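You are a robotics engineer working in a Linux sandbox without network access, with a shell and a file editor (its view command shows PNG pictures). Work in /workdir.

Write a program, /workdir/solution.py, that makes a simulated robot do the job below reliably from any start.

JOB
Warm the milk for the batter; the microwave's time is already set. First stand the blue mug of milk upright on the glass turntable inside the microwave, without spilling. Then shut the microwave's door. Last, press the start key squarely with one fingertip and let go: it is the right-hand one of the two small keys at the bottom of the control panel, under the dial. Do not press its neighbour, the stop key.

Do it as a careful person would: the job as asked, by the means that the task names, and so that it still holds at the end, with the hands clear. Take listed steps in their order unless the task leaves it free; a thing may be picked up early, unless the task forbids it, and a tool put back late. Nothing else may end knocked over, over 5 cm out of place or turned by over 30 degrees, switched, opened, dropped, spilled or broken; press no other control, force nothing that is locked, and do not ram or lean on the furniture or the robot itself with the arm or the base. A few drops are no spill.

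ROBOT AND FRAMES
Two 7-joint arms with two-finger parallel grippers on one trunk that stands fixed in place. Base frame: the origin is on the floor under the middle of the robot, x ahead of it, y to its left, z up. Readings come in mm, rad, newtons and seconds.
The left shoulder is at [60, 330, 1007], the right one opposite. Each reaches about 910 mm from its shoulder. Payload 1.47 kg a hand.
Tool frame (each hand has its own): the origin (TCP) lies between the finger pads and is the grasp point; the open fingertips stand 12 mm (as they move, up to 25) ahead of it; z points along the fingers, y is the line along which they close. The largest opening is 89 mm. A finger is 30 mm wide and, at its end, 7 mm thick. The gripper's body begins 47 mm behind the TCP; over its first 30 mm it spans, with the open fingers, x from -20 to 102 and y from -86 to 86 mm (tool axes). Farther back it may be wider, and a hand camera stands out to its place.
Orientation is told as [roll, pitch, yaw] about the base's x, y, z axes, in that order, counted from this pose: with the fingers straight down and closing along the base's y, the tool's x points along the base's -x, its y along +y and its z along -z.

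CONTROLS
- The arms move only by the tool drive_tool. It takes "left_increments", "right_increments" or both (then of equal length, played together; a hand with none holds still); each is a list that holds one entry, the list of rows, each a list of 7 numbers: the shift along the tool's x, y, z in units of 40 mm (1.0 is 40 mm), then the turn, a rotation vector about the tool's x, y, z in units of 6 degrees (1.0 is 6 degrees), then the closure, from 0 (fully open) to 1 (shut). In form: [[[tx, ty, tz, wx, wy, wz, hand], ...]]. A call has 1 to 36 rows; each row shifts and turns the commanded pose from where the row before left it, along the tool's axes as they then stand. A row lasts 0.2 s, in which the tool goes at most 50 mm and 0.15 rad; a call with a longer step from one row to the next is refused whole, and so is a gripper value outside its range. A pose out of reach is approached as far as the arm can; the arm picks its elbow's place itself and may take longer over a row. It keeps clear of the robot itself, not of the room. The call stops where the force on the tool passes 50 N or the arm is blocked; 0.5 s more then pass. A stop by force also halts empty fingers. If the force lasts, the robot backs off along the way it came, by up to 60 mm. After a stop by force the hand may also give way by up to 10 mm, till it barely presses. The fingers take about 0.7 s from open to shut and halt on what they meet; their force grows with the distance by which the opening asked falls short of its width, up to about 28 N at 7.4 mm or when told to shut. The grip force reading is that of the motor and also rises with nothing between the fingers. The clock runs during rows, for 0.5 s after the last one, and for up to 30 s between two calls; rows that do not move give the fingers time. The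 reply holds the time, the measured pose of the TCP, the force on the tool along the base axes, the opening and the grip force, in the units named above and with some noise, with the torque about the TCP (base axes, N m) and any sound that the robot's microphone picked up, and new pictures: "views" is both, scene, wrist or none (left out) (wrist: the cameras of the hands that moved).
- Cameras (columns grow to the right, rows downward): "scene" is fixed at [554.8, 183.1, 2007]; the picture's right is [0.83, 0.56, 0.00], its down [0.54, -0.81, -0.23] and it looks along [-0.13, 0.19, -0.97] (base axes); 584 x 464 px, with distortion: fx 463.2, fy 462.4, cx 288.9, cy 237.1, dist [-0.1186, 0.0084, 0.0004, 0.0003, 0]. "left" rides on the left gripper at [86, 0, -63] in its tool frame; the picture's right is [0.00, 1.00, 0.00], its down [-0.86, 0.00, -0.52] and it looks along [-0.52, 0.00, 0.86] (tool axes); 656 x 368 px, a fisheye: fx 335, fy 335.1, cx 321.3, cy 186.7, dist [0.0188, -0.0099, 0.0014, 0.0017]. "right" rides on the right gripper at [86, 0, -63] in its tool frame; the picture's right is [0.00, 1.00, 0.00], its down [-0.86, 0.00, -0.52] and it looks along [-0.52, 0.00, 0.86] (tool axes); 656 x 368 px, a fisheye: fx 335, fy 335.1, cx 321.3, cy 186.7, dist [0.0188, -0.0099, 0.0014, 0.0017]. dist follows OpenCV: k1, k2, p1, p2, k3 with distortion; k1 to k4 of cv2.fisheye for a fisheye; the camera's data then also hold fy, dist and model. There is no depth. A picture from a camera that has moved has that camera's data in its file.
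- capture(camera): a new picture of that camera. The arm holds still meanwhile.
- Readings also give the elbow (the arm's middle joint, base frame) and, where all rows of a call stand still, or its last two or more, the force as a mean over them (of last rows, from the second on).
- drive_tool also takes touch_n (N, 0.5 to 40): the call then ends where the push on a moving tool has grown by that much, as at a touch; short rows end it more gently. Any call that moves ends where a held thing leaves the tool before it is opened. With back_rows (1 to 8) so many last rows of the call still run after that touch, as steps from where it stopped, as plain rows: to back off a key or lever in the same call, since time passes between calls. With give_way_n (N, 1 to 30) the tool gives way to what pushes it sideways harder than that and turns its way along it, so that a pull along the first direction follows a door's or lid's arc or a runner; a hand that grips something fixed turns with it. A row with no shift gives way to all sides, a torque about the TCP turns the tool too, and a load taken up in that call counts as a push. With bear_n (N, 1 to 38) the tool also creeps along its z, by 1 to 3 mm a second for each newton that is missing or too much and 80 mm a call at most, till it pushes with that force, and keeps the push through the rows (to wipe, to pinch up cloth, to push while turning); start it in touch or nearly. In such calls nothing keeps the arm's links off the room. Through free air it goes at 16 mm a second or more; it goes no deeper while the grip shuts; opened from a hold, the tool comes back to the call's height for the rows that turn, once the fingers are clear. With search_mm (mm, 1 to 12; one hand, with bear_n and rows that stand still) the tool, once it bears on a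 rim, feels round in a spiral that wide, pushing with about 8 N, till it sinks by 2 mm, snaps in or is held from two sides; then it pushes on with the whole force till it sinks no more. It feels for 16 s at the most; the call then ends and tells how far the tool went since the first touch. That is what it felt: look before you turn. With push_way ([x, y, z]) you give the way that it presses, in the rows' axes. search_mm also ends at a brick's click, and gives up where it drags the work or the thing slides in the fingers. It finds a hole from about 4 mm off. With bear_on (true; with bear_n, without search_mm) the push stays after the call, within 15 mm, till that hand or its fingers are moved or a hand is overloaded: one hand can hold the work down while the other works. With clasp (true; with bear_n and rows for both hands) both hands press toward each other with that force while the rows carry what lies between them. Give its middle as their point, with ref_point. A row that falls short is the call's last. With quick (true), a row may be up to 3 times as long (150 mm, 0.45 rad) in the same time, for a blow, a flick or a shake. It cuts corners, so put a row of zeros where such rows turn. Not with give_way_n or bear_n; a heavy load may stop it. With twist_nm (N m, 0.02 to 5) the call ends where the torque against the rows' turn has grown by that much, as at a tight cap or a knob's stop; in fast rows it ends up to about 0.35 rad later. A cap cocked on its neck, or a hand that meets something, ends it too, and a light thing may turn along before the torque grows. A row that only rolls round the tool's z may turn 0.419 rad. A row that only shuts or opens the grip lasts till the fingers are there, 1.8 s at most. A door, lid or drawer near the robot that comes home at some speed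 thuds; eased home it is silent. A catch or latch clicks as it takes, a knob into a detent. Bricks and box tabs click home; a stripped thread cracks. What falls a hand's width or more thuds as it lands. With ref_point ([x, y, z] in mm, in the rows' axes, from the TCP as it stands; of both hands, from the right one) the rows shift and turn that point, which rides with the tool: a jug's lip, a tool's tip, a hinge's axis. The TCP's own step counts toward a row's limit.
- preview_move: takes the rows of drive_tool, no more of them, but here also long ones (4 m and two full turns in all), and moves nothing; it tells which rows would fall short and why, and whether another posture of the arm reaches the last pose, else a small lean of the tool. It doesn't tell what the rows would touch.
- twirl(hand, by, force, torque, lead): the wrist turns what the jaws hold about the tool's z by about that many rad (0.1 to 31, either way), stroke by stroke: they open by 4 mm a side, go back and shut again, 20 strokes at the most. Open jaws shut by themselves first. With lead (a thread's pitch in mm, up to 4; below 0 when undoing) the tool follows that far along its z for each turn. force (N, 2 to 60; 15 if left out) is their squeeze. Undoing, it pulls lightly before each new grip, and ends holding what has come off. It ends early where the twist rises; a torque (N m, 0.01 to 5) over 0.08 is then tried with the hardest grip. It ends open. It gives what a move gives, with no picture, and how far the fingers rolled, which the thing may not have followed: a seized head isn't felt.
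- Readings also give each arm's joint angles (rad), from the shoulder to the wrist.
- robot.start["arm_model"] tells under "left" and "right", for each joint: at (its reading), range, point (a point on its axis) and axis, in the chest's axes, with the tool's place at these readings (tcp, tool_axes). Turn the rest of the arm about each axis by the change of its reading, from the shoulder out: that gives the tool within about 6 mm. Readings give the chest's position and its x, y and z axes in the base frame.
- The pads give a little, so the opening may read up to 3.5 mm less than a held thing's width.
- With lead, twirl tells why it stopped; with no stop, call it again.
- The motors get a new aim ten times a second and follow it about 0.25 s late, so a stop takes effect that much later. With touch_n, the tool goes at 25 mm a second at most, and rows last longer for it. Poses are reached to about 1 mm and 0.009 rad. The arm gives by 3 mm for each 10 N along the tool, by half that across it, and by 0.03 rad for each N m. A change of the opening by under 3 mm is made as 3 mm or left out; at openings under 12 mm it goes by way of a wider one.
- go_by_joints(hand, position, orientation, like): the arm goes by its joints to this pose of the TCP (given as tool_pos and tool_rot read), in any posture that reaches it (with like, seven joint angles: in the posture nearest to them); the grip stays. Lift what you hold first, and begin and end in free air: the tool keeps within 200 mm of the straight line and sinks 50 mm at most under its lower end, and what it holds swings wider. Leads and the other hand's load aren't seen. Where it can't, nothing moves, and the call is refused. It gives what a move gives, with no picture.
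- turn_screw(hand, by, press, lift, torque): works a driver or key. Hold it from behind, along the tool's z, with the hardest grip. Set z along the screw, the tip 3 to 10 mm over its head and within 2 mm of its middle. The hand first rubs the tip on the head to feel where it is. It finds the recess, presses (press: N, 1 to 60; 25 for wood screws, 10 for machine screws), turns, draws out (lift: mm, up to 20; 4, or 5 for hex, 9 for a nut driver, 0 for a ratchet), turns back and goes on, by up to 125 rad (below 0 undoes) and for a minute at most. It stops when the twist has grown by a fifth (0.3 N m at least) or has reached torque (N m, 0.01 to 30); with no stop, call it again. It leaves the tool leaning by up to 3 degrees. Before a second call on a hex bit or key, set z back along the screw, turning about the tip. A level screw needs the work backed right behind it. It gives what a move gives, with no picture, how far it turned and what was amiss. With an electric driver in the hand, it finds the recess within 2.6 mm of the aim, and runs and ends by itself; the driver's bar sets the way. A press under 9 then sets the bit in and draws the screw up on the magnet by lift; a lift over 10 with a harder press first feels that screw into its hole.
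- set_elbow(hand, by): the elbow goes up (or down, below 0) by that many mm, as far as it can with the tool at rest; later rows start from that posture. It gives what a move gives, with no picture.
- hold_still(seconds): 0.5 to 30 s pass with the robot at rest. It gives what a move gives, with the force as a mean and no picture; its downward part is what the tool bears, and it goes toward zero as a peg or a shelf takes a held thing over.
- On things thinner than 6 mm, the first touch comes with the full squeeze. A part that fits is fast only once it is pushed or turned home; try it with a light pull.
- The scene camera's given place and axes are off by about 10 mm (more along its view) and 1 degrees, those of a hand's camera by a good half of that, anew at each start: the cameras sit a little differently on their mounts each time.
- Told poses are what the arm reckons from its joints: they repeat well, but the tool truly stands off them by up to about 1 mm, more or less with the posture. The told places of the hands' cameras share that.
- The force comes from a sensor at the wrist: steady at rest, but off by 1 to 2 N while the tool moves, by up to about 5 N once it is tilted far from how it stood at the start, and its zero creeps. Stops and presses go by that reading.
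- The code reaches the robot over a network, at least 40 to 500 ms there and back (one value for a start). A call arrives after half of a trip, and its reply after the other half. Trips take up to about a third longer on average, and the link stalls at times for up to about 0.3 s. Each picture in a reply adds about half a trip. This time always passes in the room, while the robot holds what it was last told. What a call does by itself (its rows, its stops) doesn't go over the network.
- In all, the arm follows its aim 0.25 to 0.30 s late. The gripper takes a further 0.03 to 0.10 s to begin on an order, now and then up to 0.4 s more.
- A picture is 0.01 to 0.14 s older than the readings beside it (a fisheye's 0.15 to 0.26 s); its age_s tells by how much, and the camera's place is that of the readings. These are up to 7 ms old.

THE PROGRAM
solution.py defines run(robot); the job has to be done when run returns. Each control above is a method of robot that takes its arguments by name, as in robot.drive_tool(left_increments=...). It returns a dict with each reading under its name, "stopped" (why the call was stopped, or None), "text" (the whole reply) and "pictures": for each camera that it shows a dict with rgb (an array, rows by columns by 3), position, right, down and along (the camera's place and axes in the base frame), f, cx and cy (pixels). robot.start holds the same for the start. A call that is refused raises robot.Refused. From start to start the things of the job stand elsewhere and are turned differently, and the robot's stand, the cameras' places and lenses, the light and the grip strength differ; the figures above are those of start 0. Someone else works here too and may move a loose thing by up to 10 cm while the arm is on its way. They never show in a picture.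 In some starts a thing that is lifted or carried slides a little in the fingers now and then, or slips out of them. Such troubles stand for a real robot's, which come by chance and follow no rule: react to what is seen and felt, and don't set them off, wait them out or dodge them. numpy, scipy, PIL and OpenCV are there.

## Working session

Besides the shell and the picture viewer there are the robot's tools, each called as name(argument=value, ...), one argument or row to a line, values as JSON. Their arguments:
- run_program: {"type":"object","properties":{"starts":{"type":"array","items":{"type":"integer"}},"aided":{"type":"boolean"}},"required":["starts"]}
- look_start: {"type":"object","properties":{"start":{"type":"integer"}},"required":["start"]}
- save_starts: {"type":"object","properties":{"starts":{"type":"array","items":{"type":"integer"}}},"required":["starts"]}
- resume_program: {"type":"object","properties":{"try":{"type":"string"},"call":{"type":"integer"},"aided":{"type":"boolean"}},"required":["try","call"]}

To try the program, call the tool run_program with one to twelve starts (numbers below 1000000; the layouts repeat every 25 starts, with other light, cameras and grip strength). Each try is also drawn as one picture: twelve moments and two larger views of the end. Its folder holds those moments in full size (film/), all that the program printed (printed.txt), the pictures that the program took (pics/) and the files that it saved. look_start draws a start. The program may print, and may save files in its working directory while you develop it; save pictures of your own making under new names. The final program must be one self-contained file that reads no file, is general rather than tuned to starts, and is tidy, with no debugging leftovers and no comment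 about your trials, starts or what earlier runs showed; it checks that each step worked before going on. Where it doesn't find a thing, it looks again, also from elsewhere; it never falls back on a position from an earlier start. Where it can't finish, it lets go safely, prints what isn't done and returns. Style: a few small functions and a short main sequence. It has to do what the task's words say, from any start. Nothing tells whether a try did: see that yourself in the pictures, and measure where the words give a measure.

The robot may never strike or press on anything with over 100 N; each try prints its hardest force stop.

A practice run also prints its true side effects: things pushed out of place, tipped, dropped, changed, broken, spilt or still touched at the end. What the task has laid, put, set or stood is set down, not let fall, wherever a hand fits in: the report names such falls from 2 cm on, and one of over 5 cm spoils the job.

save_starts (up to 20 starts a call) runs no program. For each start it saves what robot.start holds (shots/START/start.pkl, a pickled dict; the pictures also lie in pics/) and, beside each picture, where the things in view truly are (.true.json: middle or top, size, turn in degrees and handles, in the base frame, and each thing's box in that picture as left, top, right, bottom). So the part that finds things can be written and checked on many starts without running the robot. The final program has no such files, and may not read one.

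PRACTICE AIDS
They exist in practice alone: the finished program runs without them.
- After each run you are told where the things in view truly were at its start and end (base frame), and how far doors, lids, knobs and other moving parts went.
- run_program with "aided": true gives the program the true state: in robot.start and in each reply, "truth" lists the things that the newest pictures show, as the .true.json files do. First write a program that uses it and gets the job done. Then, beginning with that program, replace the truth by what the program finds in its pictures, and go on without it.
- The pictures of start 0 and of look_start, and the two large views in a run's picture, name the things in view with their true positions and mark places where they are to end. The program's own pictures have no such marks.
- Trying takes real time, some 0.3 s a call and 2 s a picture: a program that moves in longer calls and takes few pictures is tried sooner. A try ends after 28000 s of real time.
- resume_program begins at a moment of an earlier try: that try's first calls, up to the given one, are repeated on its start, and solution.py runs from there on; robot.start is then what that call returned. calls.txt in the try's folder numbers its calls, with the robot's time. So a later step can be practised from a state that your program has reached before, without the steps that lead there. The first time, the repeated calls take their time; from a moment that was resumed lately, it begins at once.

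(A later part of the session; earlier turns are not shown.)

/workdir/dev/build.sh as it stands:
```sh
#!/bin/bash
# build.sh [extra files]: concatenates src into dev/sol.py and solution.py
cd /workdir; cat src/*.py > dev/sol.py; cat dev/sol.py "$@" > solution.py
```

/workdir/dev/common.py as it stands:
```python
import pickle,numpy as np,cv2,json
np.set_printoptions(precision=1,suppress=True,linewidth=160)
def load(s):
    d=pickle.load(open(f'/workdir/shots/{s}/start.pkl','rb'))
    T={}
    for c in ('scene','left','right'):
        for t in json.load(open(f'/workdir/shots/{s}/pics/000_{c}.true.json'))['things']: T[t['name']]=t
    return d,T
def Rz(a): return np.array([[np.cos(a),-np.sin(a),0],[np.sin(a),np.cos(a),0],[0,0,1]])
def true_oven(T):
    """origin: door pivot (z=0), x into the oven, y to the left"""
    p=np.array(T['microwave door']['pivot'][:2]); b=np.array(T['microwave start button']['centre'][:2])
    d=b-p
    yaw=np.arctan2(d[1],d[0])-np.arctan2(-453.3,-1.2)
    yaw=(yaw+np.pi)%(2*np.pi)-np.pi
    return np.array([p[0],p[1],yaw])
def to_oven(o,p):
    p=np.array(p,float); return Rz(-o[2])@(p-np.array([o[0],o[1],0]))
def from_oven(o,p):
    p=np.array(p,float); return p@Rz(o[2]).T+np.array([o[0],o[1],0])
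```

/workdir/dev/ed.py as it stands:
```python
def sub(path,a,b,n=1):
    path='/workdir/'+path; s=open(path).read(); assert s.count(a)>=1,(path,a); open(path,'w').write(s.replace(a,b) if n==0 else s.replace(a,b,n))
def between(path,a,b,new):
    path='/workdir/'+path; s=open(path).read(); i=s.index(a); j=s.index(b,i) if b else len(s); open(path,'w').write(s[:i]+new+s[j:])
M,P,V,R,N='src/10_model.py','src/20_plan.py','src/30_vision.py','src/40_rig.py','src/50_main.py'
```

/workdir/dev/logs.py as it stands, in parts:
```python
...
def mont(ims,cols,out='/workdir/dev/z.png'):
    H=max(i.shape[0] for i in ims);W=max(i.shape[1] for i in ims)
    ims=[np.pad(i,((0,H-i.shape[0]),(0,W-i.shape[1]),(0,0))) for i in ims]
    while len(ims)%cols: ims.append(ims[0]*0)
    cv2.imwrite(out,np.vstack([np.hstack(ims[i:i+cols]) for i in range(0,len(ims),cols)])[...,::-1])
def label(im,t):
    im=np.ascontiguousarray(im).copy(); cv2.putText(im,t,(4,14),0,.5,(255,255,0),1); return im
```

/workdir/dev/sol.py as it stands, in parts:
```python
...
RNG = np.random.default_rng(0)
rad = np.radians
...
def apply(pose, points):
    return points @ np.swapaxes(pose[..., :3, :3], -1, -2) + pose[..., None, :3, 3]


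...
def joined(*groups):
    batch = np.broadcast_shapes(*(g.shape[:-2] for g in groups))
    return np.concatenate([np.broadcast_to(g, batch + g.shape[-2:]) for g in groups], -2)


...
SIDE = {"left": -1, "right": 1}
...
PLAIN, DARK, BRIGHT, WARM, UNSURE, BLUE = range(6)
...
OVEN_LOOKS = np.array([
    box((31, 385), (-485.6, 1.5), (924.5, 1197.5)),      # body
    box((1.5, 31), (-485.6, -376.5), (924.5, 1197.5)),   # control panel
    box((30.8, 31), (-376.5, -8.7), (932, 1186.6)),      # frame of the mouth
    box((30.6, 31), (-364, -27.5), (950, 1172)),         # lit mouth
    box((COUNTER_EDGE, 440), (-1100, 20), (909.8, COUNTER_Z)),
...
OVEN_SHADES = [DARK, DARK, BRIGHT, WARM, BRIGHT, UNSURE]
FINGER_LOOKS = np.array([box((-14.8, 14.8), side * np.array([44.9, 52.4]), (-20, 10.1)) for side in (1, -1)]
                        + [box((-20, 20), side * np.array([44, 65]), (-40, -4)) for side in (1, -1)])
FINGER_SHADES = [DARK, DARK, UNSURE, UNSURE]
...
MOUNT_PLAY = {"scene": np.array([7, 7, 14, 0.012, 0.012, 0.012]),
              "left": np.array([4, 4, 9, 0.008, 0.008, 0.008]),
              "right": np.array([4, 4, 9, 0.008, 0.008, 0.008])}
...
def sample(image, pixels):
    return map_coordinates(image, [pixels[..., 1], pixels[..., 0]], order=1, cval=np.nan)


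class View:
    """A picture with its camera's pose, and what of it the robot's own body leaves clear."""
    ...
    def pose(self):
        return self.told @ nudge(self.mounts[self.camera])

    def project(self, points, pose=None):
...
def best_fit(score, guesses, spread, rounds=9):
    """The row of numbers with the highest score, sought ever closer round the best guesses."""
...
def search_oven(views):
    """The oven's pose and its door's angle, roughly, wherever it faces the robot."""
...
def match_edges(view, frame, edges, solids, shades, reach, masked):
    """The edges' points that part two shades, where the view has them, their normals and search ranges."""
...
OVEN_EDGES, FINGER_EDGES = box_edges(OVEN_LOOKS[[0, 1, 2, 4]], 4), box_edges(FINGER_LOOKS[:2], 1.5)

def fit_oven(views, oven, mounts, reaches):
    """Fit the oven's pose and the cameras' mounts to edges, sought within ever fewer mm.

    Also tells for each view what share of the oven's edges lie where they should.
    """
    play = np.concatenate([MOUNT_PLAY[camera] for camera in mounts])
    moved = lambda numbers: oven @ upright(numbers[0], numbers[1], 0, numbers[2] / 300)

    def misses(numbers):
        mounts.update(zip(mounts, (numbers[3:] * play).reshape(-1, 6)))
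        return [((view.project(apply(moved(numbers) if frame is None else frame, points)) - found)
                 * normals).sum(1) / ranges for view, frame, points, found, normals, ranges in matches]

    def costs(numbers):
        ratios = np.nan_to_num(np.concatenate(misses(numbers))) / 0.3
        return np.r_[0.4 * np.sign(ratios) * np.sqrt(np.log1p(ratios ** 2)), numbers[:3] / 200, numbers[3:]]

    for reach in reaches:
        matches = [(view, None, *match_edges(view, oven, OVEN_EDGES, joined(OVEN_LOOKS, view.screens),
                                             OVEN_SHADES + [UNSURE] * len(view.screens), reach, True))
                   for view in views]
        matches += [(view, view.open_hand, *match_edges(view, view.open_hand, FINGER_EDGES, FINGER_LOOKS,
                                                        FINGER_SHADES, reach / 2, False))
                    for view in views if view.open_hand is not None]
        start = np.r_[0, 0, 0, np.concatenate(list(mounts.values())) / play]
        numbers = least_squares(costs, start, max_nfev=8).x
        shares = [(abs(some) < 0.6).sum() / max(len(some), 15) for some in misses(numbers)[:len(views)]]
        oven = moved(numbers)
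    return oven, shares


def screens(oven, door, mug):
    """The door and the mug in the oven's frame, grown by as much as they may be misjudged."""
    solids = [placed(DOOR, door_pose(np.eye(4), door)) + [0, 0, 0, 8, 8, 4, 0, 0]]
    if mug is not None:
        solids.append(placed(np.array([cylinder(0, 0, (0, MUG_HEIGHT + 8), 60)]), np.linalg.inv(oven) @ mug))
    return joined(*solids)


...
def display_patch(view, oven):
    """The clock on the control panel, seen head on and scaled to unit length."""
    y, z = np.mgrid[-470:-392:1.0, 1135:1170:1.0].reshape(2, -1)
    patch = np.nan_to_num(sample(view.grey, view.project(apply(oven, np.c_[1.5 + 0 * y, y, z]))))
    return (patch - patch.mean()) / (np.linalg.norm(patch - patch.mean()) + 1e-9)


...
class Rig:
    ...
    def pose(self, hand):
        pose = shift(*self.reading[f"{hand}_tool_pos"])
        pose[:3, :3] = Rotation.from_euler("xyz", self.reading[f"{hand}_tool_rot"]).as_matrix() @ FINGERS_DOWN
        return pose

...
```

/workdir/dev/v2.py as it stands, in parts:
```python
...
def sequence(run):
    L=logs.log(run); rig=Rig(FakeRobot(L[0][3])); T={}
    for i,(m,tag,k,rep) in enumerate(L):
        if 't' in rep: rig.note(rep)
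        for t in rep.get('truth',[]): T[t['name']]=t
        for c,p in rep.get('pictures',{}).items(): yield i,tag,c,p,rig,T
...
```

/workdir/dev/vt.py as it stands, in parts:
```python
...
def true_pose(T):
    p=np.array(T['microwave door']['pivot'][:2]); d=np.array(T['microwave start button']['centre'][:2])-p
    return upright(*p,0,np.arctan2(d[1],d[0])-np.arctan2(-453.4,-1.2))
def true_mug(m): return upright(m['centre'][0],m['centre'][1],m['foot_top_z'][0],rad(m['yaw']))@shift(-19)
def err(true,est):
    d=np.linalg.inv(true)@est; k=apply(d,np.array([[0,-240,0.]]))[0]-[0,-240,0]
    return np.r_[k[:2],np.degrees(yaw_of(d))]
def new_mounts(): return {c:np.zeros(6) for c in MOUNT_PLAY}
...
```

View /workdir/dev/z.png

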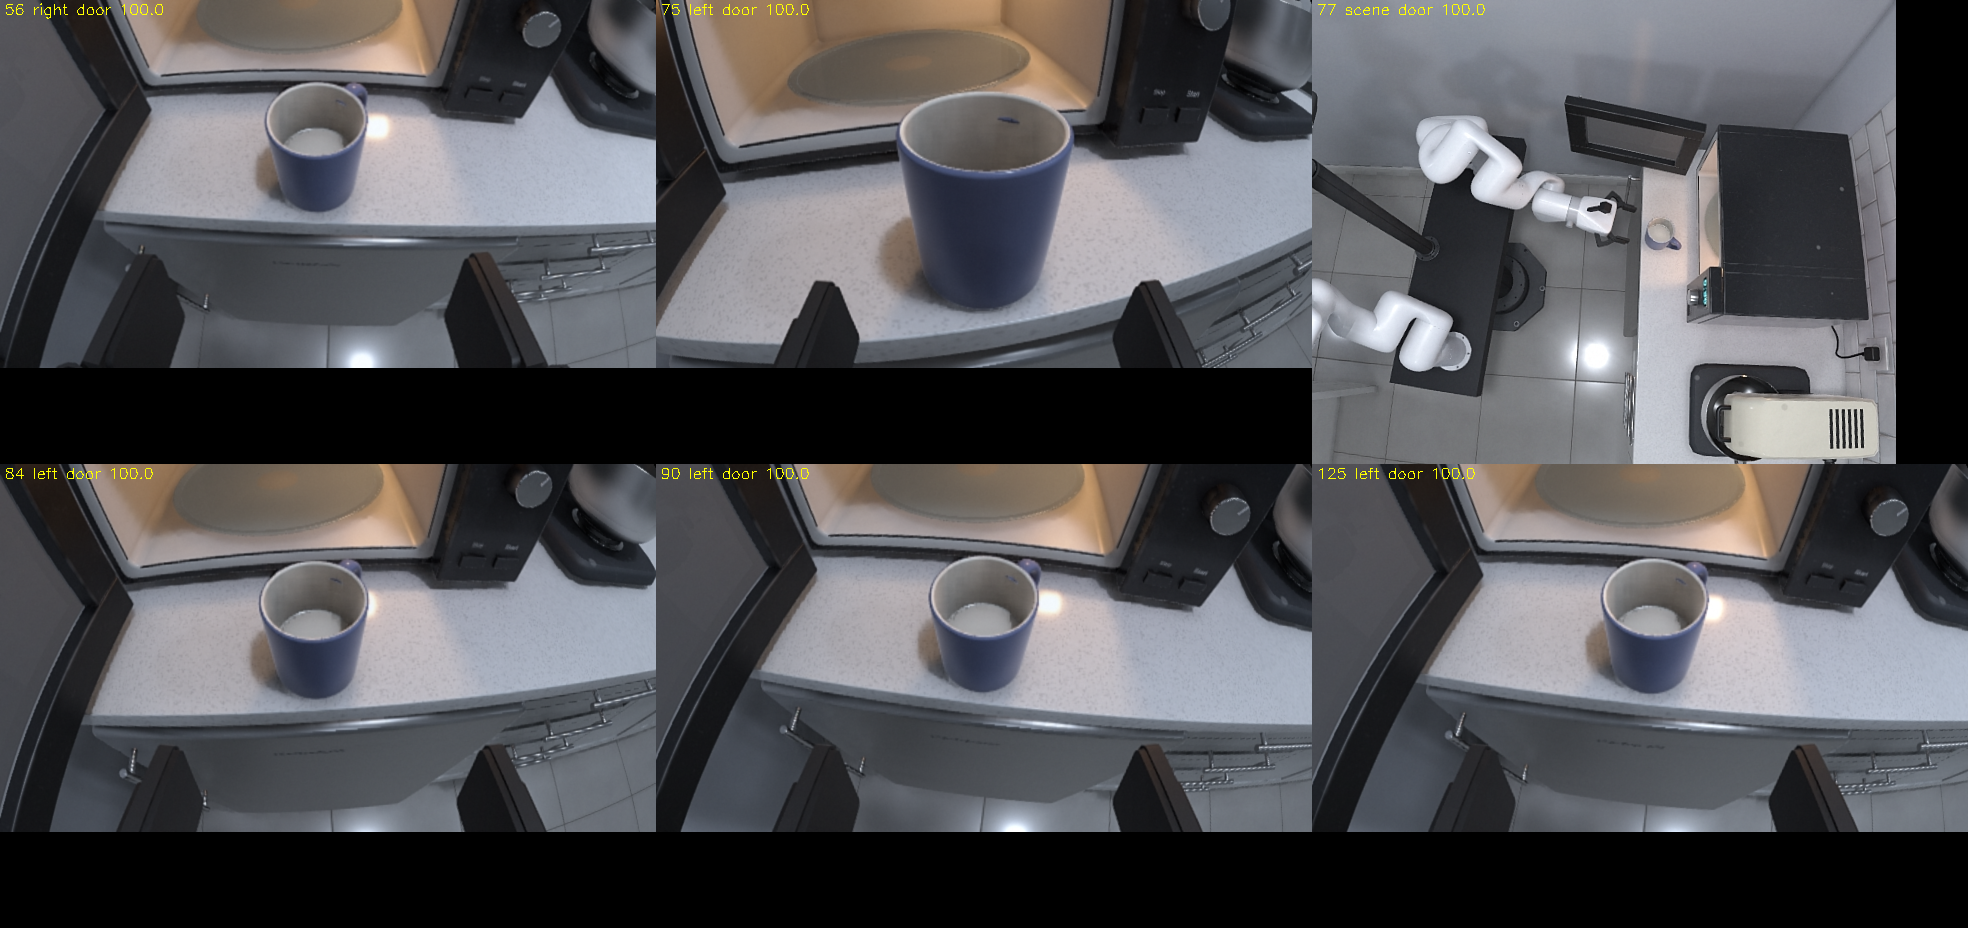

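```bash
cd /workdir && cat dev/vt.py; cat dev/logs.py; cat > dev/v9.py <<'EOF'
from v2 import *
run=sys.argv[1]; stop=int(sys.argv[2])
M=new_mounts(); V=[]; o=None
def overlay(v,p,o,door,tm):
    im=cv2.resize(p['rgb'].copy(),None,fx=2,fy=2)
    pts,found,n,r=match_edges(v,o,OVEN_EDGES,joined(OVEN_LOOKS,v.screens),OVEN_SHADES+[UNSURE]*len(v.screens),3,True)
    for q in v.project(apply(o,pts)): cv2.circle(im,tuple(np.int32(2*q+1)),1,(255,0,0),-1)
    if v.open_hand is not None:
        pts,found,n,r=match_edges(v,v.open_hand,FINGER_EDGES,FINGER_LOOKS,FINGER_SHADES,3,False)
        for q in v.project(apply(v.open_hand,pts)): cv2.circle(im,tuple(np.int32(2*q+1)),1,(0,255,0),-1)
    a=np.linspace(0,6.28,40)
    for q in v.project(apply(tm,np.c_[38*np.cos(a),38*np.sin(a),96+0*a])): cv2.circle(im,tuple(np.int32(2*q+1)),1,(255,255,0),-1)
    return im
ims=[]
for i,tag,c,p,rig,T in sequence(run):
    v=View(c,p,rig,M); door=rad(T['microwave door']['now'])
    if i==0:
        V.append(v)
        if len(V)==3:
            o,d=search_oven(V); tr=true_pose(T)
            for v in V: v.screens=screens(o,d,None)
            o,sh=fit_oven(V,o,M,(25,14,8,5,3)); print('start',err(tr,o),np.round(sh,2).tolist(),{k:np.round(m/MOUNT_PLAY[k],1).tolist() for k,m in M.items()})
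        continue
    if i>stop: break
    tm=true_mug(T['mug']); v.screens=screens(o,door,tm); V.append(v); o,sh=fit_oven(V,o,M,(14,8,5,3))
    print(i,c,err(tr,o),np.round(sh,2).tolist(),np.round(M[c]/MOUNT_PLAY[c],1).tolist())
    if str(i) in sys.argv[3:]: ims.append(overlay(v,p,o,door,tm))
if ims: cv2.imwrite('/workdir/dev/z.png',np.vstack(ims)[:,:,::-1])
EOF
cd dev; OMP_NUM_THREADS=1 python v9.py 014_start3 100 75 84
```

```text
import sys,time
import common as C
from sol import *
import logs
np.set_printoptions(precision=1,suppress=True,linewidth=170)
class FakeRobot:
    def __init__(s,d): s.start=d
def true_pose(T):
    p=np.array(T['microwave door']['pivot'][:2]); d=np.array(T['microwave start button']['centre'][:2])-p
    return upright(*p,0,np.arctan2(d[1],d[0])-np.arctan2(-453.4,-1.2))
def true_mug(m): return upright(m['centre'][0],m['centre'][1],m['foot_top_z'][0],rad(m['yaw']))@shift(-19)
def err(true,est):
    d=np.linalg.inv(true)@est; k=apply(d,np.array([[0,-240,0.]]))[0]-[0,-240,0]
    return np.r_[k[:2],np.degrees(yaw_of(d))]
def new_mounts(): return {c:np.zeros(6) for c in MOUNT_PLAY}
def overlay(v,oven,door,rgb,extra=None):
    im=np.ascontiguousarray(rgb).copy(); im=(255*(im/255.)**.7).astype(np.uint8)
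    im[v.clear<.5]=im[v.clear<.5]*[1,.7,.7]
    solids = joined(OVEN_LOOKS, placed(DOOR[:1], door_pose(np.eye(4), door)))
    px=v.grid(1.); l=cast(v.pose[:3,3],v.rays(px),placed(solids,oven),OVEN_SHADES+[DARK]).reshape(px.shape[:2])
    e=np.zeros(im.shape[:2],bool); e[:l.shape[0]-1,:l.shape[1]-1]=(l[1:,:-1]!=l[:-1,:-1])|(l[:-1,1:]!=l[:-1,:-1]); im[e]=[0,255,0]
    return im
import pickle,numpy as np,cv2,glob
def log(run): return pickle.load(open(f'/workdir/runs/{run}/log.pkl','rb'))
def pics(run):
    out=[]
    for i,(m,tag,k,rep) in enumerate(log(run)):
        for c,p in rep.get('pictures',{}).items(): out.append((i,tag,c,p,rep))
    return out
RUNS=['006_start0']+['007_start%d'%s for s in (1,2,4,7,11,12,14,15,17,21,22,24)]
def mont(ims,cols,out='/workdir/dev/z.png'):
    H=max(i.shape[0] for i in ims);W=max(i.shape[1] for i in ims)
    ims=[np.pad(i,((0,H-i.shape[0]),(0,W-i.shape[1]),(0,0))) for i in ims]
    while len(ims)%cols: ims.append(ims[0]*0)
    cv2.imwrite(out,np.vstack([np.hstack(ims[i:i+cols]) for i in range(0,len(ims),cols)])[...,::-1])
def label(im,t):
    im=np.ascontiguousarray(im).copy(); cv2.putText(im,t,(4,14),0,.5,(255,255,0),1); return im
start [ -1.2 -16.7   0.3] [0.89, 0.83, 0.85] {'scene': [-0.1, 0.1, -0.1, 1.0, -0.1, 0.6], 'left': [0.9, -0.7, -0.6, 1.7, 0.2, -0.7], 'right': [0.6, 0.7, 1.0, -0.5, 0.7, 0.6]}
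13 scene [ -2.8 -13.9   0.3] [0.88, 0.85, 0.83, 0.88] [-0.3, 0.4, -0.1, 1.3, -0.1, 0.5]
23 right [0.2 0.3 0.3] [0.88, 0.85, 0.69, 0.88, 0.98] [0.7, 0.7, 1.0, -0.8, 0.4, 0.6]
30 right [0.4 0.3 0.2] [0.89, 0.84, 0.62, 0.89, 0.97, 0.84] [0.7, 0.8, 1.1, -0.7, 0.5, 0.9]
37 right [0.6 0.1 0.2] [0.89, 0.86, 0.65, 0.89, 0.97, 0.83, 0.98] [0.7, 0.8, 1.1, -0.7, 0.7, 0.9]
56 right [ 0.8 -0.3  0.1] [0.89, 0.87, 0.66, 0.89, 0.97, 0.85, 0.98, 0.97] [0.7, 0.8, 1.1, -0.7, 0.7, 0.9]
75 left [-0.2  0.6  0.2] [0.89, 0.9, 0.79, 0.89, 0.98, 0.84, 0.98, 0.97, 0.76] [0.7, -2.4, -0.7, 0.4, 0.1, -0.9]
77 scene [-0.1  0.4  0.2] [0.89, 0.91, 0.59, 0.89, 0.98, 0.84, 0.98, 0.95, 0.61, 0.89] [0.1, -0.4, 0.2, 1.9, -0.0, 0.5]
84 left [ 0.8 -0.1  0.1] [0.89, 0.85, 0.58, 0.89, 0.97, 0.83, 0.98, 0.96, 0.27, 0.89, 0.79] [1.1, -2.3, -0.8, -0.3, -0.2, 0.1]
86 scene [ 0.8 -0.1  0.1] [0.89, 0.84, 0.55, 0.89, 0.97, 0.84, 0.98, 0.96, 0.27, 0.89, 0.79, 0.88] [0.1, -0.3, 0.2, 1.9, 0.0, 0.6]
90 left [1.1 0.1 0.1] [0.89, 0.86, 0.56, 0.89, 0.97, 0.84, 0.98, 0.97, 0.24, 0.88, 0.73, 0.87, 0.72] [1.1, -1.8, -0.8, 0.1, -0.3, -0.0]
96 left [1.  0.7 0.1] [0.89, 0.86, 0.62, 0.89, 0.97, 0.84, 0.98, 0.96, 0.28, 0.89, 0.79, 0.88, 0.57, 0.78] [1.1, -1.7, -0.8, 0.4, -0.2, -0.1]
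100 left [1.2 0.5 0.1] [0.89, 0.86, 0.58, 0.89, 0.97, 0.83, 0.98, 0.96, 0.26, 0.89, 0.78, 0.88, 0.66, 0.76, 0.77] [1.1, -1.7, -0.9, 0.4, -0.1, -0.1]
```

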